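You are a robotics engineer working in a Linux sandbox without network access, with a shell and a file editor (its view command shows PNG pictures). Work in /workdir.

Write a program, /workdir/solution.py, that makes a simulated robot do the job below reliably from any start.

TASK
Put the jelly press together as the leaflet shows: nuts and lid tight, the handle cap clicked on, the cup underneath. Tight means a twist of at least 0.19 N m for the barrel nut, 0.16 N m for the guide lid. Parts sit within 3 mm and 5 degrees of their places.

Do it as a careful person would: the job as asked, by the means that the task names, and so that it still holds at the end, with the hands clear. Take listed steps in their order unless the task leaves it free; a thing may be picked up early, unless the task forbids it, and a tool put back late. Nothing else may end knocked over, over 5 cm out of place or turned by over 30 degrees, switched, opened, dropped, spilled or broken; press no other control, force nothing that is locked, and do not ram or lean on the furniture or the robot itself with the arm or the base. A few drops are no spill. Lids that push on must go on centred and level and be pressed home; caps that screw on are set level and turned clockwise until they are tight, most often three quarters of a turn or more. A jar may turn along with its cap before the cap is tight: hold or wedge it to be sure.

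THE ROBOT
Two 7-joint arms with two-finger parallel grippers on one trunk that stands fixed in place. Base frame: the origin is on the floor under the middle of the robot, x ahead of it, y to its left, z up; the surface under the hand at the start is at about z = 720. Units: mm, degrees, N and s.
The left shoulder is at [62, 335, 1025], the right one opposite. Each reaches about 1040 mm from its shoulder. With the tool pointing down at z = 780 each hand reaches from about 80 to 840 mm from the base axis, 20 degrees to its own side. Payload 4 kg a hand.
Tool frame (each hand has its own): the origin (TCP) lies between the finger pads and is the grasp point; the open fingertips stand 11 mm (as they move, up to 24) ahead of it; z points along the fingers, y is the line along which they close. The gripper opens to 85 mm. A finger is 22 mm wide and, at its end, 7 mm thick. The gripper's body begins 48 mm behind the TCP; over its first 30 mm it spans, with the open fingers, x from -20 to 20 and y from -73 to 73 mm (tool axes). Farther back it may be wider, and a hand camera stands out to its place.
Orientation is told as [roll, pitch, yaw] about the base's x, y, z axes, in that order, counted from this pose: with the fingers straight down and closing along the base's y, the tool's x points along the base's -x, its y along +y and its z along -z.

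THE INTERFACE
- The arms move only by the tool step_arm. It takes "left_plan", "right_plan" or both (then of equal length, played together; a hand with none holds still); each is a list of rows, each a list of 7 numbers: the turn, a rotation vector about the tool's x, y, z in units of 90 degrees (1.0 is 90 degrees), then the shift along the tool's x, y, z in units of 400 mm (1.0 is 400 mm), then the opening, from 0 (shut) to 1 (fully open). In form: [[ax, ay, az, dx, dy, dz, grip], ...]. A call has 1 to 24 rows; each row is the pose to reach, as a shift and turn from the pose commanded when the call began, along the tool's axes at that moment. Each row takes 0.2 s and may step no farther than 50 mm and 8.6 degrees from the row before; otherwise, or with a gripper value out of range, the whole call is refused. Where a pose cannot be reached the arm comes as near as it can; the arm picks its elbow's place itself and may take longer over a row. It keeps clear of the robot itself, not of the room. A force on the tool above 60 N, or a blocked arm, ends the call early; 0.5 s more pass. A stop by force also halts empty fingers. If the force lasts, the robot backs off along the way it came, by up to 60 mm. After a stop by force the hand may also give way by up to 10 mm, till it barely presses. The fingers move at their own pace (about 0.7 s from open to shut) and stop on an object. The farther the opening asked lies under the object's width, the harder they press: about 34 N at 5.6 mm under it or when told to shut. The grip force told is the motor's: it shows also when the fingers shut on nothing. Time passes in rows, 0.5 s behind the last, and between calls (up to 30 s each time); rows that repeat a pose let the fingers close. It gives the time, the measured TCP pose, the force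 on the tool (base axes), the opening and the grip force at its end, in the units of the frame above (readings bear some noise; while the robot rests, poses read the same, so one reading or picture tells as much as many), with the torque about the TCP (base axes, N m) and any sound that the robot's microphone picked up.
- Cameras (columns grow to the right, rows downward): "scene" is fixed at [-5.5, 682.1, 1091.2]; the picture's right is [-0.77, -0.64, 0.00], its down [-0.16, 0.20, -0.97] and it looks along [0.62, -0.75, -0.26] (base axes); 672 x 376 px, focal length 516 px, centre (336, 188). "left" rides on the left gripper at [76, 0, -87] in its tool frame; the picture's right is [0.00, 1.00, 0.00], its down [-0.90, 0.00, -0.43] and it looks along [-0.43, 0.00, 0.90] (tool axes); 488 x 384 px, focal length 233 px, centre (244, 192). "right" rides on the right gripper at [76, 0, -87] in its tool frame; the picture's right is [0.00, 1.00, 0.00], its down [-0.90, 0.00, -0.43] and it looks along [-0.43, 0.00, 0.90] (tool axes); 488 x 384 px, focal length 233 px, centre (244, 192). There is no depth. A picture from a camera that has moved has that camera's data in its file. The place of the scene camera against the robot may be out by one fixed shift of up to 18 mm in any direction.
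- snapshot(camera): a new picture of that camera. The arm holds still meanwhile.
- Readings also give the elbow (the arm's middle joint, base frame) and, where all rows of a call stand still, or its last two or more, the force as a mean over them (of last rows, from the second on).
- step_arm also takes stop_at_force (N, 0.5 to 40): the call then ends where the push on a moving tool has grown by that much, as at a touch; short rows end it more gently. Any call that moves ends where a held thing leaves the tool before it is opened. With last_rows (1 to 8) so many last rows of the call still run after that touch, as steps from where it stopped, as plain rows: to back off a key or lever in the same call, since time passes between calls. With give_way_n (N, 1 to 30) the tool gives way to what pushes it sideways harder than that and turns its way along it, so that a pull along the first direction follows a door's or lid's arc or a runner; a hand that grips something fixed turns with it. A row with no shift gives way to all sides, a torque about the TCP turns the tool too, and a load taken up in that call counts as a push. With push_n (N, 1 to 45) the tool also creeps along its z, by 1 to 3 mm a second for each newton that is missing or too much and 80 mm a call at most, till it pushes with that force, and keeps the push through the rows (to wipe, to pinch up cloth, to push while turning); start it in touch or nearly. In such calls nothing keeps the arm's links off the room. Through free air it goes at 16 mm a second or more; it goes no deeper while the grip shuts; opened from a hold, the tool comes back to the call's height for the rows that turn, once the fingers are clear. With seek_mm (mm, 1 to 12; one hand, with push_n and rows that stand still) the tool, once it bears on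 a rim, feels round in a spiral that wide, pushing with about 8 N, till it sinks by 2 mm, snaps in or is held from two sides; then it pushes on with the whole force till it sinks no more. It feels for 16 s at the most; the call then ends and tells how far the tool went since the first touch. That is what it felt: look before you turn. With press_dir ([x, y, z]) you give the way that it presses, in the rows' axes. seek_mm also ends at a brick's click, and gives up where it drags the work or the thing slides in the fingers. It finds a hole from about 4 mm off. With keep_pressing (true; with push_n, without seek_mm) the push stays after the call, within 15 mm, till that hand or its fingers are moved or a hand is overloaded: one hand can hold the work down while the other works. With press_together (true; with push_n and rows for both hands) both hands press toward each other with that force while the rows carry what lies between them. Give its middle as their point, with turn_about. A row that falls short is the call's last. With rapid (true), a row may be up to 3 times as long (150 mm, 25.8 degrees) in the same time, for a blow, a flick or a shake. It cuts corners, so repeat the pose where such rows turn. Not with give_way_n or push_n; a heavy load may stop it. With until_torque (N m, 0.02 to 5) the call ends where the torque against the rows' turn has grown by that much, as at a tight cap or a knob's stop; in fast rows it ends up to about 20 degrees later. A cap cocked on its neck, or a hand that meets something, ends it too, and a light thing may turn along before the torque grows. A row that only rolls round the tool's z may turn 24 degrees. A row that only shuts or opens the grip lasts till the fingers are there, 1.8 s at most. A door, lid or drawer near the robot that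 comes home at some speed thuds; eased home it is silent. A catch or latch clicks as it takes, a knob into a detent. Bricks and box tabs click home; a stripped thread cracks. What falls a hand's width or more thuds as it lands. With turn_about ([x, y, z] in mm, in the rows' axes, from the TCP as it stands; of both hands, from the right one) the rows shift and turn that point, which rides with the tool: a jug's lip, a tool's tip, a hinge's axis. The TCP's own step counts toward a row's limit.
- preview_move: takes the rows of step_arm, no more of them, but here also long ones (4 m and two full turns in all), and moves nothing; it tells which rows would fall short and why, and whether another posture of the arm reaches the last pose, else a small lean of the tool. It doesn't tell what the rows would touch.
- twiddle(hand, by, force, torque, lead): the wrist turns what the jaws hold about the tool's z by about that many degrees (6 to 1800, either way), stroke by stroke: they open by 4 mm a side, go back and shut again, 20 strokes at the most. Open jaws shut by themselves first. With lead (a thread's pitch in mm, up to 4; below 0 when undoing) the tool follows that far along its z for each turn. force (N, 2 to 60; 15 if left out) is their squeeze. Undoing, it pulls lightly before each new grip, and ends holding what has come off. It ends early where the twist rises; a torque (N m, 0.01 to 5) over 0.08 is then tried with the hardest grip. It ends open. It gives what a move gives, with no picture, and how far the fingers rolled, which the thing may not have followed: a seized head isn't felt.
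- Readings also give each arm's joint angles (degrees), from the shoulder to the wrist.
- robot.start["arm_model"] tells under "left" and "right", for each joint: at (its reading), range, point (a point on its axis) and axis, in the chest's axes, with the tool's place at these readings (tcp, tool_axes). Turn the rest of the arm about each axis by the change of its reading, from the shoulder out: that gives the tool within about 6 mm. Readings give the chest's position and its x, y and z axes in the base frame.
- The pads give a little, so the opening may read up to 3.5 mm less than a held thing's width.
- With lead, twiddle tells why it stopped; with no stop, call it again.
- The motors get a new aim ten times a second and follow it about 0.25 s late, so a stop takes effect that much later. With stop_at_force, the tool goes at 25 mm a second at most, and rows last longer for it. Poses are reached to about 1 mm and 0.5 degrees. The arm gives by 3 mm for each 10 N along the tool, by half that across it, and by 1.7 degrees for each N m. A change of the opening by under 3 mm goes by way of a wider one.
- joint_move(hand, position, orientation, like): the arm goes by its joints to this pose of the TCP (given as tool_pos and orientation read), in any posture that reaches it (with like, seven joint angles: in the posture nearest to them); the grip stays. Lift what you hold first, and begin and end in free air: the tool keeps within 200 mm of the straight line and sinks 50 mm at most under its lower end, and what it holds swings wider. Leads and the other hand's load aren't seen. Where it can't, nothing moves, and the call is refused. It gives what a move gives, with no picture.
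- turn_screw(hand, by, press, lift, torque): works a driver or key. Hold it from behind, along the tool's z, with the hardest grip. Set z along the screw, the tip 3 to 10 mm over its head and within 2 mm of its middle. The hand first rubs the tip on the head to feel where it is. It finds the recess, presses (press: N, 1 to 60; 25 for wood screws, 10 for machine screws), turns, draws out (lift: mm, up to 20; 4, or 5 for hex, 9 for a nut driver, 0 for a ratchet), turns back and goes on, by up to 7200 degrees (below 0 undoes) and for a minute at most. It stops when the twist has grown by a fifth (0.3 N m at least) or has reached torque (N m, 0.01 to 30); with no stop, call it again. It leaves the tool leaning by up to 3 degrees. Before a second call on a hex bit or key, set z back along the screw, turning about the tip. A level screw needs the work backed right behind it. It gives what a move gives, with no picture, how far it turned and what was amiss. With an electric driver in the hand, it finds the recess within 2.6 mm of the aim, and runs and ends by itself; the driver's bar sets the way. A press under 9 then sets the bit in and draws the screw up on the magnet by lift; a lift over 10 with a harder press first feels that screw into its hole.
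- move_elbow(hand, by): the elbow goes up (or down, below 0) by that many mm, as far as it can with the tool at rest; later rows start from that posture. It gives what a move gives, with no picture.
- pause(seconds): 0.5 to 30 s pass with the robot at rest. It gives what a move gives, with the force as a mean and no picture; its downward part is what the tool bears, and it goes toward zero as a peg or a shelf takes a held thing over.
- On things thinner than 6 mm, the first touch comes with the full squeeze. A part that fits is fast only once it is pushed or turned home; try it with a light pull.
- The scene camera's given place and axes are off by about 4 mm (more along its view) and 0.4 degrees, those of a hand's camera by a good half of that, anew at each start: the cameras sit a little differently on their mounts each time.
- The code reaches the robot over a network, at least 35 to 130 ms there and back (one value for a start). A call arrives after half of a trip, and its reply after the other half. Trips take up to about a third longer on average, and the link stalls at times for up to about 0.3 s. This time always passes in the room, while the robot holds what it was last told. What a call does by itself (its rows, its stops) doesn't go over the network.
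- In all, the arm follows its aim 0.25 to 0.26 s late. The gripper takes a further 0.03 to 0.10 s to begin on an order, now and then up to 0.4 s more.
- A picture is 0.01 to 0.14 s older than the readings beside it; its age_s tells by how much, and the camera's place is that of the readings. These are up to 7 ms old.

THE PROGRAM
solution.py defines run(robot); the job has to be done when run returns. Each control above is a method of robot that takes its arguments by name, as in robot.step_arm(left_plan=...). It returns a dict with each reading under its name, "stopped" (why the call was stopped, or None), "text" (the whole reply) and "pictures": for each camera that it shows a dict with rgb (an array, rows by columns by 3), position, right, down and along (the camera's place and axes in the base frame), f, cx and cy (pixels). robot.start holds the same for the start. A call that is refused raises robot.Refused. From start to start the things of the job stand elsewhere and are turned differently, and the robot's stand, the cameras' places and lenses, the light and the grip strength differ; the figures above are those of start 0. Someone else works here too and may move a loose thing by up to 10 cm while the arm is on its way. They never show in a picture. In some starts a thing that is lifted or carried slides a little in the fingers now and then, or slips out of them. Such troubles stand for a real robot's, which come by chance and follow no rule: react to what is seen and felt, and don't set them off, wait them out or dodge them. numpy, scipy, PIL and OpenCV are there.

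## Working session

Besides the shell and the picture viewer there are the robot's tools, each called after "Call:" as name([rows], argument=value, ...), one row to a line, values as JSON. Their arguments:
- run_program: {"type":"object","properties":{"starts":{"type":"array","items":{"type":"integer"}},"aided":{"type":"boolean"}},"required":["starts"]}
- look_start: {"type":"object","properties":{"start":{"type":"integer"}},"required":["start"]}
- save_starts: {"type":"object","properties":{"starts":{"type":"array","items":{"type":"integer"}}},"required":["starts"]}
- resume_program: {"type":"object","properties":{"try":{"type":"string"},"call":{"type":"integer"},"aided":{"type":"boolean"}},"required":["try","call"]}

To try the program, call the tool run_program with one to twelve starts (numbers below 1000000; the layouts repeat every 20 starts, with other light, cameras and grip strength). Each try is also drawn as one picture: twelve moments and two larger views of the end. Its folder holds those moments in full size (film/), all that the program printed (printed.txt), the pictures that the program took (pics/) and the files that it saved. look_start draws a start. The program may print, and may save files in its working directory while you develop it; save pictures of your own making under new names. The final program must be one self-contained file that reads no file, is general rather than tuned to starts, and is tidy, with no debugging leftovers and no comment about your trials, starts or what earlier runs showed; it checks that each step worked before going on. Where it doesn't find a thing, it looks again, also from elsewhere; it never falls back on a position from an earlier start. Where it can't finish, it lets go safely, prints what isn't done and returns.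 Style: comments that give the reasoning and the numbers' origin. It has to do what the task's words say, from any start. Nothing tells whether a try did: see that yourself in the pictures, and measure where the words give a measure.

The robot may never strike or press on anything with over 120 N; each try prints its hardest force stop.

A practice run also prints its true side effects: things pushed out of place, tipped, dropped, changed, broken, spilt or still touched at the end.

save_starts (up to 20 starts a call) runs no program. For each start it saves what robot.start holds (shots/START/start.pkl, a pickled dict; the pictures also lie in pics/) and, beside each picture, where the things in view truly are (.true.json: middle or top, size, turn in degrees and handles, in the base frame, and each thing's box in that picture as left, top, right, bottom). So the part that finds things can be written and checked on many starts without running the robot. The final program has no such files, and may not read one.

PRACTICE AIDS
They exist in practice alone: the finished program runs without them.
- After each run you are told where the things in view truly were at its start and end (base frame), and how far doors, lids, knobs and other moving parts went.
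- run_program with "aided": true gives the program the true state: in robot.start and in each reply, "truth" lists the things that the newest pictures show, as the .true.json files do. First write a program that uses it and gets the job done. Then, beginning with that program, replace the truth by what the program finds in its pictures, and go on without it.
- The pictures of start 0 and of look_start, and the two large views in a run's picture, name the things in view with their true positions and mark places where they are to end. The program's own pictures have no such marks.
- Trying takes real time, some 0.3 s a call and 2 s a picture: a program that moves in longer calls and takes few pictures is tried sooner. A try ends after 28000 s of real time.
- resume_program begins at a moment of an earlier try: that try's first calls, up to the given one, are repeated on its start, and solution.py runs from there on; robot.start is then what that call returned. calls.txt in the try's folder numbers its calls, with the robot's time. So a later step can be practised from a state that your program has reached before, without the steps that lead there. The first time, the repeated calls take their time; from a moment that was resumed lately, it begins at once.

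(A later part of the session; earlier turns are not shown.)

Call:
run_program(starts=[28,34,0,1,3,7,16,26,30,11,2,13], aided=true)

```text
start 28: the program ran to its end; ended at 378 s after 183 calls; force stops 0; side effects: none; picture: runs/020_start28/film.png
truly, at the start (base frame, mm): press stand middle [450.0, 68.0, 779.0], turned -90.0 degrees; catch cup middle [296.0, -53.0, 741.0], turned 153.0 degrees; press barrel middle [514.0, 214.0, 750.0], turned 6.0 degrees; pierced basket middle [353.0, 238.0, 753.0], turned -129.0 degrees; plunger middle [384.0, -107.0, 784.0], turned -11.0 degrees; handle bar middle [218.0, -26.0, 727.0], turned -92.0 degrees; barrel nut middle [259.0, 152.0, 728.0], turned -61.0 degrees; barrel nut middle [566.0, -38.0, 728.0], turned 127.0 degrees; guide lid middle [489.0, -87.0, 736.0], turned -162.0 degrees; handle cap middle [329.0, 81.0, 728.0], turned 101.0 degrees; address label middle [568.0, 376.0, 795.0], turned -90.0 degrees; label feeder middle [601.0, 376.0, 757.0], turned -90.0 degrees; red tape gun middle [371.0, 373.0, 749.0], turned 2.0 degrees; brown carton right top flap middle [518.0, 546.0, 724.0], turned to -0.0 degrees (shut 90.0, open 0.0); brown carton back top flap middle [522.0, 576.0, 731.0], turned to 0.0 degrees (shut 90.0, open 0.0); leaflet middle [719.0, 82.0, 853.0], turned -92.0 degrees
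truly, at the end (base frame, mm): press stand middle [450.0, 68.0, 779.0], turned -90.0 degrees; catch cup middle [296.0, -53.0, 741.0], turned 153.0 degrees; press barrel middle [530.0, 239.0, 744.0], turned -30.0 degrees; pierced basket middle [353.0, 238.0, 753.0], turned -129.0 degrees; plunger middle [384.0, -107.0, 784.0], turned -11.0 degrees; handle bar middle [218.0, -26.0, 727.0], turned -92.0 degrees; barrel nut middle [259.0, 152.0, 728.0], turned -61.0 degrees; barrel nut middle [566.0, -38.0, 728.0], turned 127.0 degrees; guide lid middle [489.0, -87.0, 736.0], turned -162.0 degrees; handle cap middle [329.0, 81.0, 728.0], turned 101.0 degrees; address label middle [568.0, 376.0, 795.0], turned -90.0 degrees; red tape gun middle [371.0, 373.0, 749.0], turned 2.0 degrees; brown carton back wall middle [397.0, 576.0, 731.0], turned to 178.0 degrees (shut 90.0, open 0.0); brown carton back top flap middle [522.0, 576.0, 731.0], turned to 0.0 degrees (shut 90.0, open 0.0); label feeder middle [601.0, 376.0, 757.0], turned -90.0 degrees; brown carton left top flap middle [518.0, 746.0, 728.0], turned to 0.0 degrees (shut 90.0, open 0.0)
truly, parts that move: brown carton right top flap turns from 90 (shut) to 0 (open) degrees: -0 at the start, -0 to -0 on the way, -0 at the end; brown carton back top flap turns from 90 (shut) to 0 (open) degrees: 0 at the start, 0 to 0 on the way, 0 at the end; brown carton right wall turns from 90 (shut) to 0 (open) degrees: 2 at the start, 2 to 2 on the way, 2 at the end; brown carton back wall turns from 90 (shut) to 0 (open) degrees: 178 at the start, 178 to 178 on the way, 178 at the end; brown carton left top flap turns from 90 (shut) to 0 (open) degrees: 0 at the start, 0 to 0 on the way, 0 at the end
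carrying the barrel: stopped in row 11 (left hand): the held thing left the tool; the commanded pose is now the measured one
reaching for the barrel: stopped in row 14 (left hand): the force on the tool changed by as much as was asked; the commanded pose now lies on the row's line, as far along as the tool got
reaching for the barrel: stopped in row 14 (left hand): the force on the tool changed by as much as was asked; the commanded pose now lies on the row's line, as far along as the tool got
reaching for the barrel: stopped in row 14 (left hand): the force on the tool changed by as much as was asked; the commanded pose now lies on the row's line, as far along as the tool got
Not done: barrel, nut, nut, basket, plunger, lid, bar, cap, cup

start 34: the program ran to its end; ended at 754 s after 462 calls; force stops 0; side effects: none; picture: runs/020_start34/film.png
truly, at the start (base frame, mm): press stand middle [468.0, -52.0, 779.0], turned -77.0 degrees; catch cup middle [395.0, -223.0, 741.0], turned -89.0 degrees; press barrel middle [564.0, 123.0, 750.0], turned 17.0 degrees; pierced basket middle [368.0, 107.0, 753.0], turned 41.0 degrees; plunger middle [622.0, -24.0, 784.0], turned -20.0 degrees; handle bar middle [297.0, -123.0, 727.0], turned 125.0 degrees; barrel nut middle [312.0, -21.0, 728.0], turned 136.0 degrees; barrel nut middle [604.0, -92.0, 728.0], turned -143.0 degrees; guide lid middle [580.0, -203.0, 736.0], turned -105.0 degrees; handle cap middle [290.0, 133.0, 728.0], turned 117.0 degrees; red tape gun middle [421.0, 273.0, 749.0], turned 2.0 degrees; address label middle [618.0, 276.0, 795.0], turned -90.0 degrees; label feeder middle [651.0, 276.0, 757.0], turned -90.0 degrees; brown carton right wall middle [447.0, 446.0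, 724.0], turned to 2.0 degrees (shut 90.0, open 0.0); brown carton right bottom flap middle [325.0, 446.0, 724.0], turned to -0.0 degrees (shut 90.0, open 0.0); brown carton back wall middle [447.0, 476.0, 731.0], turned to 178.0 degrees (shut 90.0, open 0.0)
truly, at the end (base frame, mm): press stand middle [468.0, -52.0, 779.0], turned -77.0 degrees; catch cup middle [433.0, -60.0, 755.0], turned -77.0 degrees; press barrel middle [458.0, -54.0, 822.0], turned -77.0 degrees; plunger middle [458.0, -54.0, 862.0], turned -11.0 degrees; handle bar middle [459.0, -54.0, 910.0], turned 103.0 degrees; barrel nut middle [444.0, 9.0, 830.0], turned 135.0 degrees; barrel nut middle [473.0, -117.0, 830.0], turned -167.0 degrees; guide lid middle [458.0, -54.0, 858.0], turned -79.0 degrees; handle cap middle [458.0, -54.0, 925.0], turned 80.0 degrees; brown carton back wall middle [447.0, 476.0, 731.0], turned to 178.0 degrees (shut 90.0, open 0.0); brown carton back bottom flap middle [321.0, 476.0, 731.0], turned to 0.0 degrees (shut 90.0, open 0.0); brown carton back top flap middle [572.0, 476.0, 731.0], turned to 0.0 degrees (shut 90.0, open 0.0); brown carton right bottom flap middle [325.0, 446.0, 724.0], turned to -0.0 degrees (shut 90.0, open 0.0); red tape gun middle [421.0, 273.0, 749.0], turned 2.0 degrees; brown carton left wall middle [447.0, 646.0, 728.0], turned to 2.0 degrees (shut 90.0, open 0.0); address label middle [618.0, 276.0, 795.0], turned -90.0 degrees
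truly, parts that move: brown carton right wall turns from 90 (shut) to 0 (open) degrees: 2 at the start, 2 to 2 on the way, 2 at the end; brown carton right bottom flap turns from 90 (shut) to 0 (open) degrees: -0 at the start, -0 to -0 on the way, -0 at the end; brown carton back wall turns from 90 (shut) to 0 (open) degrees: 178 at the start, 178 to 178 on the way, 178 at the end; brown carton back top flap turns from 90 (shut) to 0 (open) degrees: 0 at the start, 0 to 0 on the way, 0 at the end; brown carton back bottom flap turns from 90 (shut) to 0 (open) degrees: 0 at the start, 0 to 0 on the way, 0 at the end; brown carton right top flap turns from 90 (shut) to 0 (open) degrees: -0 at the start, -0 to -0 on the way, -0 at the end; brown carton left wall turns from 90 (shut) to 0 (open) degrees: 2 at the start, 2 to 2 on the way, 2 at the end
The press is put together.

start 0: the program ran to its end; ended at 986 s after 496 calls; force stops 0; side effects: none; picture: runs/020_start0/film.png
truly, at the start (base frame, mm): press stand middle [500.0, 68.0, 779.0], turned -90.0 degrees; catch cup middle [318.0, -54.0, 741.0], turned -17.0 degrees; press barrel middle [525.0, 244.0, 750.0], turned -3.0 degrees; pierced basket middle [354.0, 228.0, 753.0], turned -80.0 degrees; plunger middle [614.0, 166.0, 784.0], turned 71.0 degrees; handle bar middle [345.0, 103.0, 727.0], turned -81.0 degrees; barrel nut middle [634.0, 40.0, 728.0], turned -12.0 degrees; barrel nut middle [287.0, 45.0, 728.0], turned -151.0 degrees; guide lid middle [565.0, -86.0, 736.0], turned 63.0 degrees; handle cap middle [605.0, 113.0, 728.0], turned 19.0 degrees; address label middle [618.0, 376.0, 795.0], turned -90.0 degrees; red tape gun middle [422.0, 373.0, 749.0],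 turned 2.0 degrees; label feeder middle [651.0, 376.0, 757.0], turned -90.0 degrees; brown carton right wall middle [447.0, 546.0, 724.0], turned to 2.0 degrees (shut 90.0, open 0.0); brown carton back wall middle [447.0, 576.0, 731.0], turned to 178.0 degrees (shut 90.0, open 0.0); brown carton back top flap middle [572.0, 576.0, 731.0], turned to 0.0 degrees (shut 90.0, open 0.0)
truly, at the end (base frame, mm): press stand middle [500.0, 68.0, 779.0], turned -90.0 degrees; catch cup middle [318.0, -54.0, 741.0], turned -17.0 degrees; press barrel middle [490.0, 68.0, 822.0], turned -91.0 degrees; pierced basket middle [430.0, 143.0, 767.0], turned -93.0 degrees; plunger middle [534.0, 75.0, 829.0], turned -2.0 degrees; handle bar middle [345.0, 103.0, 727.0], turned -81.0 degrees; barrel nut middle [490.0, 133.0, 830.0], turned -36.0 degrees; barrel nut middle [490.0, 3.0, 830.0], turned -177.0 degrees; guide lid middle [565.0, -86.0, 736.0], turned 63.0 degrees; handle cap middle [605.0, 113.0, 728.0], turned 19.0 degrees; red tape gun middle [422.0, 373.0, 749.0], turned 2.0 degrees; address label middle [618.0, 376.0, 795.0], turned -90.0 degrees; brown carton back top flap middle [572.0, 576.0, 731.0], turned to 0.0 degrees (shut 90.0, open 0.0); label feeder middle [651.0, 376.0, 757.0], turned -90.0 degrees
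truly, parts that move: brown carton right wall turns from 90 (shut) to 0 (open) degrees: 2 at the start, 2 to 2 on the way, 2 at the end; brown carton back wall turns from 90 (shut) to 0 (open) degrees: 178 at the start, 178 to 178 on the way, 178 at the end; brown carton back top flap turns from 90 (shut) to 0 (open) degrees: 0 at the start, 0 to 0 on the way, 0 at the end; brown carton right bottom flap turns from 90 (shut) to 0 (open) degrees: -0 at the start, -0 to -0 on the way, -0 at the end; brown carton right top flap turns from 90 (shut) to 0 (open) degrees: -0 at the start, -0 to -0 on the way, -0 at the end; brown carton back bottom flap turns from 90 (shut) to 0 (open) degrees: 0 at the start, 0 to 0 on the way, 0 at the end
carrying the basket: stopped in row 13 (left hand): the held thing left the tool; the commanded pose is now the measured one
the plunger has left the fingers
the plunger cannot be found
the plunger cannot be found
the plunger cannot be found
Not done: plunger, lid, bar, cap, cup

start 1: the program ran to its end; ended at 836 s after 496 calls; force stops 0; side effects: none; picture: runs/020_start1/film.png
truly, at the start (base frame, mm): press stand middle [578.0, 13.0, 779.0], turned -135.0 degrees; catch cup middle [419.0, -51.0, 741.0], turned 130.0 degrees; press barrel middle [728.0, 92.0, 750.0], turned -57.0 degrees; pierced basket middle [543.0, 153.0, 753.0], turned -101.0 degrees; plunger middle [594.0, -163.0, 784.0], turned 75.0 degrees; handle bar middle [488.0, 215.0, 727.0], turned -145.0 degrees; barrel nut middle [602.0, 234.0, 728.0], turned -164.0 degrees; barrel nut middle [402.0, 87.0, 728.0], turned -84.0 degrees; guide lid middle [508.0, -150.0, 736.0], turned 42.0 degrees; handle cap middle [351.0,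 44.0, 728.0], turned 104.0 degrees; leaflet middle [775.0, -170.0, 853.0], turned -135.0 degrees; red tape gun middle [739.0, 284.0, 749.0], turned -43.0 degrees
truly, at the end (base frame, mm): press stand middle [578.0, 13.0, 779.0], turned -135.0 degrees; catch cup middle [552.0, 38.0, 755.0], turned -135.0 degrees; press barrel middle [571.0, 20.0, 822.0], turned -134.0 degrees; plunger middle [571.0, 20.0, 862.0], turned 102.0 degrees; handle bar middle [572.0, 20.0, 910.0], turned -135.0 degrees; barrel nut middle [617.0, 66.0, 830.0], turned 152.0 degrees; barrel nut middle [525.0, -26.0, 830.0], turned -107.0 degrees; guide lid middle [571.0, 20.0, 858.0], turned 47.0 degrees; handle cap middle [571.0, 20.0, 926.0], turned 109.0 degrees
truly, parts that move: brown carton back top flap turns from 90 (shut) to 0 (open) degrees: 0 at the start, 0 to 0 on the way, 0 at the end; brown carton back wall turns from 90 (shut) to 0 (open) degrees: 178 at the start, 178 to 178 on the way, 178 at the end; brown carton right bottom flap turns from 90 (shut) to 0 (open) degrees: -0 at the start, -0 to -0 on the way, -0 at the end; brown carton back bottom flap turns from 90 (shut) to 0 (open) degrees: 0 at the start, 0 to 0 on the way, 0 at the end; brown carton right wall turns from 90 (shut) to 0 (open) degrees: 2 at the start, 2 to 2 on the way, 2 at the end
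The press is put together.

start 3: the program ran to its end; ended at 864 s after 495 calls; force stops 0; side effects: none; picture: runs/020_start3/film.png
truly, at the start (base frame, mm): press stand middle [568.0, 15.0, 779.0], turned 94.0 degrees; catch cup middle [411.0, -147.0, 741.0], turned 78.0 degrees; press barrel middle [547.0, 200.0, 750.0], turned -5.0 degrees; pierced basket middle [366.0, 208.0, 753.0], turned -120.0 degrees; plunger middle [531.0, -146.0, 784.0], turned -110.0 degrees; handle bar middle [372.0, 44.0, 727.0], turned -88.0 degrees; barrel nut middle [420.0, -13.0, 728.0], turned -126.0 degrees; barrel nut middle [445.0, 119.0, 728.0], turned -100.0 degrees; guide lid middle [698.0, -171.0, 736.0], turned -80.0 degrees; handle cap middle [362.0, -54.0, 728.0], turned -137.0 degrees; red tape gun middle [471.0, 323.0, 749.0], turned 2.0 degrees; address label middle [668.0, 326.0, 795.0], turned -90.0 degrees; label feeder middle [701.0, 326.0, 757.0], turned -90.0 degrees; brown carton right wall middle [497.0, 496.0, 724.0], turned to 2.0 degrees (shut 90.0, open 0.0); brown carton right top flap middle [618.0, 496.0, 724.0], turned to -0.0 degrees (shut 90.0, open 0.0); brown carton back wall middle [497.0, 526.0, 731.0], turned to 178.0 degrees (shut 90.0, open 0.0)
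truly, at the end (base frame, mm): press stand middle [568.0, 15.0, 779.0], turned 94.0 degrees; catch cup middle [603.0, 18.0, 755.0], turned 95.0 degrees; press barrel middle [578.0, 17.0, 822.0], turned -85.0 degrees; plunger middle [578.0, 17.0, 862.0], turned -96.0 degrees; handle bar middle [578.0, 17.0, 910.0], turned -86.0 degrees; barrel nut middle [583.0, -49.0, 830.0], turned -139.0 degrees; barrel nut middle [572.0, 81.0, 830.0], turned -131.0 degrees; guide lid middle [578.0, 17.0, 858.0], turned -63.0 degrees; handle cap middle [578.0, 17.0, 925.0], turned -142.0 degrees; red tape gun middle [471.0, 323.0, 749.0], turned 2.0 degrees; address label middle [668.0, 326.0, 795.0], turned -90.0 degrees; label feeder middle [701.0, 326.0, 757.0], turned -90.0 degrees
truly, parts that move: brown carton right wall turns from 90 (shut) to 0 (open) degrees: 2 at the start, 2 to 2 on the way, 2 at the end; brown carton right top flap turns from 90 (shut) to 0 (open) degrees: -0 at the start, -0 to -0 on the way, -0 at the end; brown carton back wall turns from 90 (shut) to 0 (open) degrees: 178 at the start, 178 to 178 on the way, 178 at the end; brown carton right bottom flap turns from 90 (shut) to 0 (open) degrees: -0 at the start, -0 to -0 on the way, -0 at the end; brown carton back bottom flap turns from 90 (shut) to 0 (open) degrees: 0 at the start, 0 to 0 on the way, 0 at the end; brown carton back top flap turns from 90 (shut) to 0 (open) degrees: 0 at the start, 0 to 0 on the way, 0 at the end
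The press is put together.

start 7: the program ran to its end; ended at 797 s after 462 calls; force stops 0; side effects: none; picture: runs/020_start7/film.png
truly, at the start (base frame, mm): press stand middle [500.0, 18.0, 779.0], turned -90.0 degrees; catch cup middle [330.0, -124.0, 741.0], turned 126.0 degrees; press barrel middle [534.0, 182.0, 750.0], turned 154.0 degrees; pierced basket middle [334.0, 170.0, 753.0], turned -30.0 degrees; plunger middle [494.0, -154.0, 784.0], turned 76.0 degrees; handle bar middle [351.0, -7.0, 727.0], turned 25.0 degrees; barrel nut middle [360.0, 79.0, 728.0], turned -25.0 degrees; barrel nut middle [419.0, 185.0, 728.0], turned 60.0 degrees; guide lid middle [576.0, -155.0, 736.0], turned 85.0 degrees; handle cap middle [420.0, -172.0, 728.0], turned -33.0 degrees; address label middle [618.0, 326.0, 795.0], turned -90.0 degrees; red tape gun middle [421.0, 323.0, 749.0], turned 2.0 degrees; label feeder middle [651.0, 326.0, 757.0], turned -90.0 degrees; leaflet middle [738.0, 31.0, 853.0], turned -93.0 degrees; brown carton right wall middle [447.0, 496.0, 724.0], turned to 2.0 degrees (shut 90.0, open 0.0); brown carton right top flap middle [568.0, 496.0, 724.0], turned to -0.0 degrees (shut 90.0, open 0.0)
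truly, at the end (base frame, mm): press stand middle [500.0, 18.0, 779.0], turned -90.0 degrees; catch cup middle [464.0, 19.0, 755.0], turned -90.0 degrees; press barrel middle [490.0, 19.0, 822.0], turned 90.0 degrees; plunger middle [490.0, 19.0, 862.0], turned 94.0 degrees; handle bar middle [490.0, 18.0, 910.0], turned 90.0 degrees; barrel nut middle [490.0, -47.0, 830.0], turned -60.0 degrees; barrel nut middle [490.0, 83.0, 830.0], turned 25.0 degrees; guide lid middle [490.0, 19.0, 858.0], turned 97.0 degrees; handle cap middle [490.0, 19.0, 925.0], turned -21.0 degrees; brown carton back wall middle [447.0, 526.0, 731.0], turned to 178.0 degrees (shut 90.0, open 0.0); brown carton right wall middle [447.0, 496.0, 724.0], turned to 2.0 degrees (shut 90.0, open 0.0); red tape gun middle [421.0, 323.0, 749.0], turned 2.0 degrees; address label middle [618.0, 326.0, 795.0], turned -90.0 degrees; brown carton back bottom flap middle [321.0, 526.0, 731.0], turned to 0.0 degrees (shut 90.0, open 0.0); brown carton right bottom flap middle [325.0, 496.0, 724.0], turned to -0.0 degrees (shut 90.0, open 0.0); brown carton back top flap middle [572.0, 526.0, 731.0], turned to 0.0 degrees (shut 90.0, open 0.0)
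truly, parts that move: brown carton right wall turns from 90 (shut) to 0 (open) degrees: 2 at the start, 2 to 2 on the way, 2 at the end; brown carton right top flap turns from 90 (shut) to 0 (open) degrees: -0 at the start, -0 to -0 on the way, -0 at the end; brown carton back wall turns from 90 (shut) to 0 (open) degrees: 178 at the start, 178 to 178 on the way, 178 at the end; brown carton back bottom flap turns from 90 (shut) to 0 (open) degrees: 0 at the start, 0 to 0 on the way, 0 at the end; brown carton right bottom flap turns from 90 (shut) to 0 (open) degrees: -0 at the start, -0 to -0 on the way, -0 at the end; brown carton back top flap turns from 90 (shut) to 0 (open) degrees: 0 at the start, 0 to 0 on the way, 0 at the end
The press is put together.

start 16: the program ran to its end; ended at 787 s after 475 calls; force stops 0; side effects: none; picture: runs/020_start16/film.png
truly, at the start (base frame, mm): press stand middle [518.0, 22.0, 779.0], turned -173.0 degrees; catch cup middle [358.0, -136.0, 741.0], turned -92.0 degrees; press barrel middle [428.0, 182.0, 750.0], turned -159.0 degrees; pierced basket middle [363.0, 30.0, 753.0], turned 135.0 degrees; plunger middle [491.0, -122.0, 784.0], turned 96.0 degrees; handle bar middle [441.0, -138.0, 727.0], turned 89.0 degrees; barrel nut middle [293.0, 50.0, 728.0], turned -156.0 degrees; barrel nut middle [315.0, 105.0, 728.0], turned -23.0 degrees; guide lid middle [585.0, -154.0, 736.0], turned 26.0 degrees; handle cap middle [396.0, -67.0, 728.0], turned 156.0 degrees; address label middle [618.0, 326.0, 795.0], turned -90.0 degrees; red tape gun middle [422.0, 323.0, 749.0], turned 2.0 degrees; label feeder middle [651.0, 326.0, 757.0], turned -90.0 degrees; leaflet middle [748.0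, 37.0, 853.0], turned -90.0 degrees; brown carton right wall middle [447.0, 496.0, 724.0], turned to 2.0 degrees (shut 90.0, open 0.0); brown carton right top flap middle [568.0, 496.0, 724.0], turned to -0.0 degrees (shut 90.0, open 0.0)
truly, at the end (base frame, mm): press stand middle [518.0, 22.0, 779.0], turned -174.0 degrees; catch cup middle [515.0, 57.0, 755.0], turned -173.0 degrees; press barrel middle [516.0, 31.0, 822.0], turned -173.0 degrees; plunger middle [516.0, 31.0, 862.0], turned 114.0 degrees; handle bar middle [516.0, 31.0, 910.0], turned 8.0 degrees; barrel nut middle [452.0, 24.0, 830.0], turned 179.0 degrees; barrel nut middle [582.0, 39.0, 830.0], turned -46.0 degrees; guide lid middle [516.0, 31.0, 858.0], turned 47.0 degrees; handle cap middle [516.0, 31.0, 925.0], turned 153.0 degrees; brown carton back wall middle [447.0, 526.0, 731.0], turned to 178.0 degrees (shut 90.0, open 0.0); red tape gun middle [422.0, 323.0, 749.0], turned 2.0 degrees; address label middle [618.0, 326.0, 795.0], turned -90.0 degrees; brown carton back bottom flap middle [322.0, 526.0, 731.0], turned to 0.0 degrees (shut 90.0, open 0.0); brown carton right bottom flap middle [326.0, 496.0, 724.0], turned to -0.0 degrees (shut 90.0, open 0.0); brown carton back top flap middle [572.0, 526.0, 731.0], turned to 0.0 degrees (shut 90.0, open 0.0); brown carton left wall middle [447.0, 696.0, 728.0], turned to 2.0 degrees (shut 90.0, open 0.0)
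truly, parts that move: brown carton right wall turns from 90 (shut) to 0 (open) degrees: 2 at the start, 2 to 2 on the way, 2 at the end; brown carton right top flap turns from 90 (shut) to 0 (open) degrees: -0 at the start, -0 to -0 on the way, -0 at the end; brown carton back wall turns from 90 (shut) to 0 (open) degrees: 178 at the start, 178 to 178 on the way, 178 at the end; brown carton back bottom flap turns from 90 (shut) to 0 (open) degrees: 0 at the start, 0 to 0 on the way, 0 at the end; brown carton right bottom flap turns from 90 (shut) to 0 (open) degrees: -0 at the start, -0 to -0 on the way, -0 at the end; brown carton back top flap turns from 90 (shut) to 0 (open) degrees: 0 at the start, 0 to 0 on the way, 0 at the end; brown carton left wall turns from 90 (shut) to 0 (open) degrees: 2 at the start, 2 to 2 on the way, 2 at the end
The press is put together.

start 26: the program ran to its end; ended at 834 s after 487 calls; force stops 0; side effects: none; picture: runs/020_start26/film.png
truly, at the start (base frame, mm): press stand middle [539.0, 11.0, 779.0], turned -97.0 degrees; catch cup middle [360.0, -147.0, 741.0], turned -94.0 degrees; press barrel middle [548.0, 176.0, 750.0], turned -19.0 degrees; pierced basket middle [345.0, 26.0, 753.0], turned -166.0 degrees; plunger middle [473.0, -158.0, 784.0], turned -12.0 degrees; handle bar middle [351.0, 193.0, 727.0], turned -125.0 degrees; barrel nut middle [387.0, 98.0, 728.0], turned -39.0 degrees; barrel nut middle [314.0, 94.0, 728.0], turned 88.0 degrees; guide lid middle [554.0, -142.0, 736.0], turned -65.0 degrees; handle cap middle [269.0, 167.0, 728.0], turned -164.0 degrees; address label middle [618.0, 326.0, 795.0], turned -90.0 degrees; red tape gun middle [421.0, 323.0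, 749.0], turned 2.0 degrees; label feeder middle [651.0, 326.0, 757.0], turned -90.0 degrees; leaflet middle [761.0, 32.0, 853.0], turned -89.0 degrees; brown carton right wall middle [447.0, 496.0, 724.0], turned to 2.0 degrees (shut 90.0, open 0.0); brown carton right top flap middle [568.0, 496.0, 724.0], turned to -0.0 degrees (shut 90.0, open 0.0)
truly, at the end (base frame, mm): press stand middle [539.0, 11.0, 779.0], turned -97.0 degrees; catch cup middle [501.0, 15.0, 755.0], turned -97.0 degrees; press barrel middle [528.0, 12.0, 822.0], turned -97.0 degrees; plunger middle [528.0, 12.0, 862.0], turned 11.0 degrees; handle bar middle [528.0, 12.0, 910.0], turned -97.0 degrees; barrel nut middle [537.0, 76.0, 830.0], turned -60.0 degrees; barrel nut middle [521.0, -53.0, 830.0], turned 62.0 degrees; guide lid middle [528.0, 12.0, 858.0], turned -39.0 degrees; handle cap middle [528.0, 12.0, 925.0], turned 160.0 degrees; brown carton back wall middle [447.0, 526.0, 731.0], turned to 178.0 degrees (shut 90.0, open 0.0); red tape gun middle [421.0, 323.0, 749.0], turned 2.0 degrees; address label middle [618.0, 326.0, 795.0], turned -90.0 degrees; brown carton back bottom flap middle [321.0, 526.0, 731.0], turned to 0.0 degrees (shut 90.0, open 0.0); brown carton right bottom flap middle [325.0, 496.0, 724.0], turned to -0.0 degrees (shut 90.0, open 0.0); brown carton back top flap middle [572.0, 526.0, 731.0], turned to 0.0 degrees (shut 90.0, open 0.0); brown carton left wall middle [447.0, 696.0, 728.0], turned to 2.0 degrees (shut 90.0, open 0.0)
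truly, parts that move: brown carton right wall turns from 90 (shut) to 0 (open) degrees: 2 at the start, 2 to 2 on the way, 2 at the end; brown carton right top flap turns from 90 (shut) to 0 (open) degrees: -0 at the start, -0 to -0 on the way, -0 at the end; brown carton back wall turns from 90 (shut) to 0 (open) degrees: 178 at the start, 178 to 178 on the way, 178 at the end; brown carton back bottom flap turns from 90 (shut) to 0 (open) degrees: 0 at the start, 0 to 0 on the way, 0 at the end; brown carton right bottom flap turns from 90 (shut) to 0 (open) degrees: -0 at the start, -0 to -0 on the way, -0 at the end; brown carton back top flap turns from 90 (shut) to 0 (open) degrees: 0 at the start, 0 to 0 on the way, 0 at the end; brown carton left wall turns from 90 (shut) to 0 (open) degrees: 2 at the start, 2 to 2 on the way, 2 at the end
the barrel is no longer where it was
The press is put together.

start 30: the program ran to its end; ended at 760 s after 454 calls; force stops 0; side effects: none; picture: runs/020_start30/film.png
truly, at the start (base frame, mm): press stand middle [561.0, -25.0, 779.0], turned -93.0 degrees; catch cup middle [358.0, -179.0, 741.0], turned 154.0 degrees; press barrel middle [548.0, 135.0, 750.0], turned 5.0 degrees; pierced basket middle [407.0, 88.0, 753.0], turned -110.0 degrees; plunger middle [450.0, -219.0, 784.0], turned -37.0 degrees; handle bar middle [343.0, -52.0, 727.0], turned -87.0 degrees; barrel nut middle [656.0, -197.0, 728.0], turned -21.0 degrees; barrel nut middle [562.0, -148.0, 728.0], turned -3.0 degrees; guide lid middle [554.0, -210.0, 736.0], turned 170.0 degrees; handle cap middle [398.0, 161.0, 728.0], turned 134.0 degrees; red tape gun middle [471.0, 273.0, 749.0], turned 2.0 degrees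; address label middle [668.0, 276.0, 795.0], turned -90.0 degrees
truly, at the end (base frame, mm): press stand middle [561.0, -25.0, 779.0], turned -93.0 degrees; catch cup middle [525.0, -24.0, 755.0], turned -93.0 degrees; press barrel middle [551.0, -25.0, 822.0], turned -93.0 degrees; pierced basket middle [552.0, -25.0, 828.0], turned -110.0 degrees; plunger middle [551.0, -25.0, 862.0], turned -25.0 degrees; handle bar middle [552.0, -24.0, 910.0], turned -93.0 degrees; barrel nut middle [547.0, -90.0, 830.0], turned -48.0 degrees; barrel nut middle [555.0, 40.0, 830.0], turned -9.0 degrees; guide lid middle [551.0, -25.0, 858.0], turned -162.0 degrees; handle cap middle [551.0, -25.0, 925.0], turned 96.0 degrees; brown carton back wall middle [497.0, 476.0, 731.0], turned to 178.0 degrees (shut 90.0, open 0.0); brown carton back bottom flap middle [371.0, 476.0, 731.0], turned to 0.0 degrees (shut 90.0, open 0.0); brown carton front bottom flap middle [371.0, 616.0, 722.0], turned to 0.0 degrees (shut 90.0, open 0.0); red tape gun middle [471.0, 273.0, 749.0], turned 2.0 degrees; brown carton left wall middle [497.0, 646.0, 728.0], turned to 2.0 degrees (shut 90.0, open 0.0); brown carton back top flap middle [622.0, 476.0, 731.0], turned to 0.0 degrees (shut 90.0, open 0.0)
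truly, parts that move: brown carton right bottom flap turns from 90 (shut) to 0 (open) degrees: -0 at the start, -0 to -0 on the way, -0 at the end; brown carton right wall turns from 90 (shut) to 0 (open) degrees: 2 at the start, 2 to 2 on the way, 2 at the end; brown carton back top flap turns from 90 (shut) to 0 (open) degrees: 0 at the start, 0 to 0 on the way, 0 at the end; brown carton back wall turns from 90 (shut) to 0 (open) degrees: 178 at the start, 178 to 178 on the way, 178 at the end; brown carton back bottom flap turns from 90 (shut) to 0 (open) degrees: 0 at the start, 0 to 0 on the way, 0 at the end; brown carton front bottom flap turns from 90 (shut) to 0 (open) degrees: 0 at the start, 0 to 0 on the way, 0 at the end; brown carton right top flap turns from 90 (shut) to 0 (open) degrees: -0 at the start, -0 to -0 on the way, -0 at the end; brown carton left wall turns from 90 (shut) to 0 (open) degrees: 2 at the start, 2 to 2 on the way, 2 at the end
The press is put together.

start 11: the program ran to its end; ended at 854 s after 495 calls; force stops 0; side effects: none; picture: runs/020_start11/film.png
truly, at the start (base frame, mm): press stand middle [584.0, 99.0, 779.0], turned -90.0 degrees; catch cup middle [436.0, -40.0, 741.0], turned 33.0 degrees; press barrel middle [588.0, -42.0, 750.0], turned -6.0 degrees; pierced basket middle [454.0, 175.0, 753.0], turned 178.0 degrees; plunger middle [733.0, -15.0, 784.0], turned 27.0 degrees; handle bar middle [558.0, 267.0, 727.0], turned 9.0 degrees; barrel nut middle [397.0, 139.0, 728.0], turned -67.0 degrees; barrel nut middle [644.0, 304.0, 728.0], turned 174.0 degrees; guide lid middle [668.0, 234.0, 736.0], turned -96.0 degrees; handle cap middle [477.0, 238.0, 728.0], turned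 -141.0 degrees; red tape gun middle [522.0, 423.0, 749.0], turned 2.0 degrees; address label middle [718.0, 426.0, 795.0], turned -90.0 degrees; label feeder middle [751.0, 426.0, 757.0], turned -90.0 degrees
truly, at the end (base frame, mm): press stand middle [584.0, 99.0, 779.0], turned -90.0 degrees; catch cup middle [544.0, 99.0, 755.0], turned -90.0 degrees; press barrel middle [573.0, 98.0, 822.0], turned -90.0 degrees; plunger middle [574.0, 98.0, 862.0], turned 39.0 degrees; handle bar middle [573.0, 99.0, 910.0], turned -90.0 degrees; barrel nut middle [574.0, 34.0, 830.0], turned -111.0 degrees; barrel nut middle [574.0, 164.0, 830.0], turned 141.0 degrees; guide lid middle [573.0, 98.0, 858.0], turned -105.0 degrees; handle cap middle [574.0, 98.0, 926.0], turned -150.0 degrees; red tape gun middle [522.0, 423.0, 749.0], turned 2.0 degrees; address label middle [718.0, 426.0, 795.0], turned -90.0 degrees; brown carton back top flap middle [672.0, 626.0, 731.0], turned to 0.0 degrees (shut 90.0, open 0.0)
truly, parts that move: brown carton right bottom flap turns from 90 (shut) to 0 (open) degrees: -0 at the start, -0 to -0 on the way, -0 at the end; brown carton back bottom flap turns from 90 (shut) to 0 (open) degrees: 0 at the start, 0 to 0 on the way, 0 at the end; brown carton right wall turns from 90 (shut) to 0 (open) degrees: 2 at the start, 2 to 2 on the way, 2 at the end; brown carton back wall turns from 90 (shut) to 0 (open) degrees: 178 at the start, 178 to 178 on the way, 178 at the end; brown carton right top flap turns from 90 (shut) to 0 (open) degrees: -0 at the start, -0 to -0 on the way, -0 at the end; brown carton back top flap turns from 90 (shut) to 0 (open) degrees: 0 at the start, 0 to 0 on the way, 0 at the end
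The press is put together.

start 2: the program ran to its end; ended at 925 s after 546 calls; force stops 0; side effects: none; picture: runs/020_start2/film.png
truly, at the start (base frame, mm): press stand middle [498.0, 74.0, 779.0], turned -89.0 degrees; catch cup middle [339.0, -88.0, 741.0], turned 26.0 degrees; press barrel middle [541.0, 232.0, 750.0], turned -21.0 degrees; pierced basket middle [318.0, 258.0, 753.0], turned 74.0 degrees; plunger middle [453.0, -137.0, 784.0], turned 152.0 degrees; handle bar middle [302.0, 128.0, 727.0], turned -11.0 degrees; barrel nut middle [477.0, -62.0, 728.0], turned 126.0 degrees; barrel nut middle [328.0, 59.0, 728.0], turned -113.0 degrees; guide lid middle [576.0, -77.0, 736.0], turned -104.0 degrees; handle cap middle [607.0, 114.0, 728.0], turned 149.0 degrees; address label middle [618.0, 376.0, 795.0], turned -90.0 degrees; red tape gun middle [421.0, 373.0, 749.0], turned 2.0 degrees; leaflet middle [747.0, 74.0, 853.0], turned -91.0 degrees; label feeder middle [651.0, 376.0, 757.0], turned -90.0 degrees
truly, at the end (base frame, mm): press stand middle [498.0, 75.0, 779.0], turned -90.0 degrees; catch cup middle [462.0, 74.0, 755.0], turned -90.0 degrees; press barrel middle [489.0, 75.0, 822.0], turned -90.0 degrees; plunger middle [489.0, 75.0, 862.0], turned 168.0 degrees; handle bar middle [488.0, 74.0, 910.0], turned -89.0 degrees; barrel nut middle [488.0, 10.0, 830.0], turned 109.0 degrees; barrel nut middle [488.0, 140.0, 830.0], turned -109.0 degrees; guide lid middle [489.0, 75.0, 858.0], turned -92.0 degrees; handle cap middle [489.0, 75.0, 925.0], turned 137.0 degrees; red tape gun middle [421.0, 373.0, 749.0], turned 2.0 degrees; address label middle [618.0, 376.0, 795.0], turned -90.0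 degrees; brown carton back wall middle [447.0, 576.0, 731.0], turned to 178.0 degrees (shut 90.0, open 0.0); brown carton back bottom flap middle [321.0, 576.0, 731.0], turned to 0.0 degrees (shut 90.0, open 0.0); brown carton back top flap middle [572.0, 576.0, 731.0], turned to 0.0 degrees (shut 90.0, open 0.0); label feeder middle [651.0, 376.0, 757.0], turned -90.0 degrees; brown carton left wall middle [447.0, 746.0, 728.0], turned to 2.0 degrees (shut 90.0, open 0.0)
truly, parts that move: brown carton right wall turns from 90 (shut) to 0 (open) degrees: 2 at the start, 2 to 2 on the way, 2 at the end; brown carton back wall turns from 90 (shut) to 0 (open) degrees: 178 at the start, 178 to 178 on the way, 178 at the end; brown carton right top flap turns from 90 (shut) to 0 (open) degrees: -0 at the start, -0 to -0 on the way, -0 at the end; brown carton right bottom flap turns from 90 (shut) to 0 (open) degrees: -0 at the start, -0 to -0 on the way, -0 at the end; brown carton back bottom flap turns from 90 (shut) to 0 (open) degrees: 0 at the start, 0 to 0 on the way, 0 at the end; brown carton back top flap turns from 90 (shut) to 0 (open) degrees: 0 at the start, 0 to 0 on the way, 0 at the end; brown carton left wall turns from 90 (shut) to 0 (open) degrees: 2 at the start, 2 to 2 on the way, 2 at the end
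the cap is no longer where it was
the cap is no longer where it was
The press is put together.

start 13: the program ran to its end; ended at 819 s after 494 calls; force stops 0; side effects: none; picture: runs/020_start13/film.png
truly, at the start (base frame, mm): press stand middle [628.0, 129.0, 779.0], turned -88.0 degrees; catch cup middle [469.0, -30.0, 741.0], turned -90.0 degrees; press barrel middle [641.0, 297.0, 750.0], turned 1.0 degrees; pierced basket middle [435.0, 310.0, 753.0], turned -167.0 degrees; plunger middle [503.0, 49.0, 784.0], turned -67.0 degrees; handle bar middle [416.0, 65.0, 727.0], turned 95.0 degrees; barrel nut middle [504.0, 304.0, 728.0], turned -34.0 degrees; barrel nut middle [616.0, -48.0, 728.0], turned 112.0 degrees; guide lid middle [700.0, -15.0, 736.0], turned -178.0 degrees; handle cap middle [505.0, 150.0, 728.0], turned -88.0 degrees; red tape gun middle [522.0, 423.0, 749.0], turned 2.0 degrees; address label middle [718.0, 426.0, 795.0], turned -90.0 degrees; label feeder middle [751.0, 426.0, 757.0], turned -90.0 degrees; brown carton right bottom flap middle [426.0, 596.0, 724.0], turned to -0.0 degrees (shut 90.0, open 0.0); brown carton right wall middle [547.0, 596.0, 724.0], turned to 2.0 degrees (shut 90.0, open 0.0); brown carton back wall middle [547.0, 626.0, 731.0], turned to 178.0 degrees (shut 90.0, open 0.0)
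truly, at the end (base frame, mm): press stand middle [628.0, 129.0, 779.0], turned -88.0 degrees; catch cup middle [592.0, 128.0, 755.0], turned -88.0 degrees; press barrel middle [618.0, 130.0, 822.0], turned -88.0 degrees; plunger middle [618.0, 129.0, 862.0], turned -55.0 degrees; handle bar middle [617.0, 129.0, 910.0], turned 92.0 degrees; barrel nut middle [615.0, 194.0, 830.0], turned -68.0 degrees; barrel nut middle [620.0, 64.0, 830.0], turned 108.0 degrees; guide lid middle [618.0, 130.0, 858.0], turned -164.0 degrees; handle cap middle [618.0, 129.0, 926.0], turned -76.0 degrees; red tape gun middle [522.0, 423.0, 749.0], turned 2.0 degrees; brown carton right bottom flap middle [426.0, 596.0, 724.0], turned to -0.0 degrees (shut 90.0, open 0.0); brown carton back bottom flap middle [422.0, 626.0, 731.0], turned to 0.0 degrees (shut 90.0, open 0.0); brown carton right wall middle [547.0, 596.0, 724.0], turned to 2.0 degrees (shut 90.0, open 0.0); brown carton back wall middle [547.0, 626.0, 731.0], turned to 178.0 degrees (shut 90.0, open 0.0); address label middle [718.0, 426.0, 795.0], turned -90.0 degrees; brown carton back top flap middle [672.0, 626.0, 731.0], turned to 0.0 degrees (shut 90.0, open 0.0)
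truly, parts that move: brown carton right bottom flap turns from 90 (shut) to 0 (open) degrees: -0 at the start, -0 to -0 on the way, -0 at the end; brown carton right wall turns from 90 (shut) to 0 (open) degrees: 2 at the start, 2 to 2 on the way, 2 at the end; brown carton back wall turns from 90 (shut) to 0 (open) degrees: 178 at the start, 178 to 178 on the way, 178 at the end; brown carton back bottom flap turns from 90 (shut) to 0 (open) degrees: 0 at the start, 0 to 0 on the way, 0 at the end; brown carton right top flap turns from 90 (shut) to 0 (open) degrees: -0 at the start, -0 to -0 on the way, -0 at the end; brown carton back top flap turns from 90 (shut) to 0 (open) degrees: 0 at the start, 0 to 0 on the way, 0 at the end
carrying the bar: stopped in row 2 (left hand): the held thing left the tool; the commanded pose is now the measured one
The press is put together.
```

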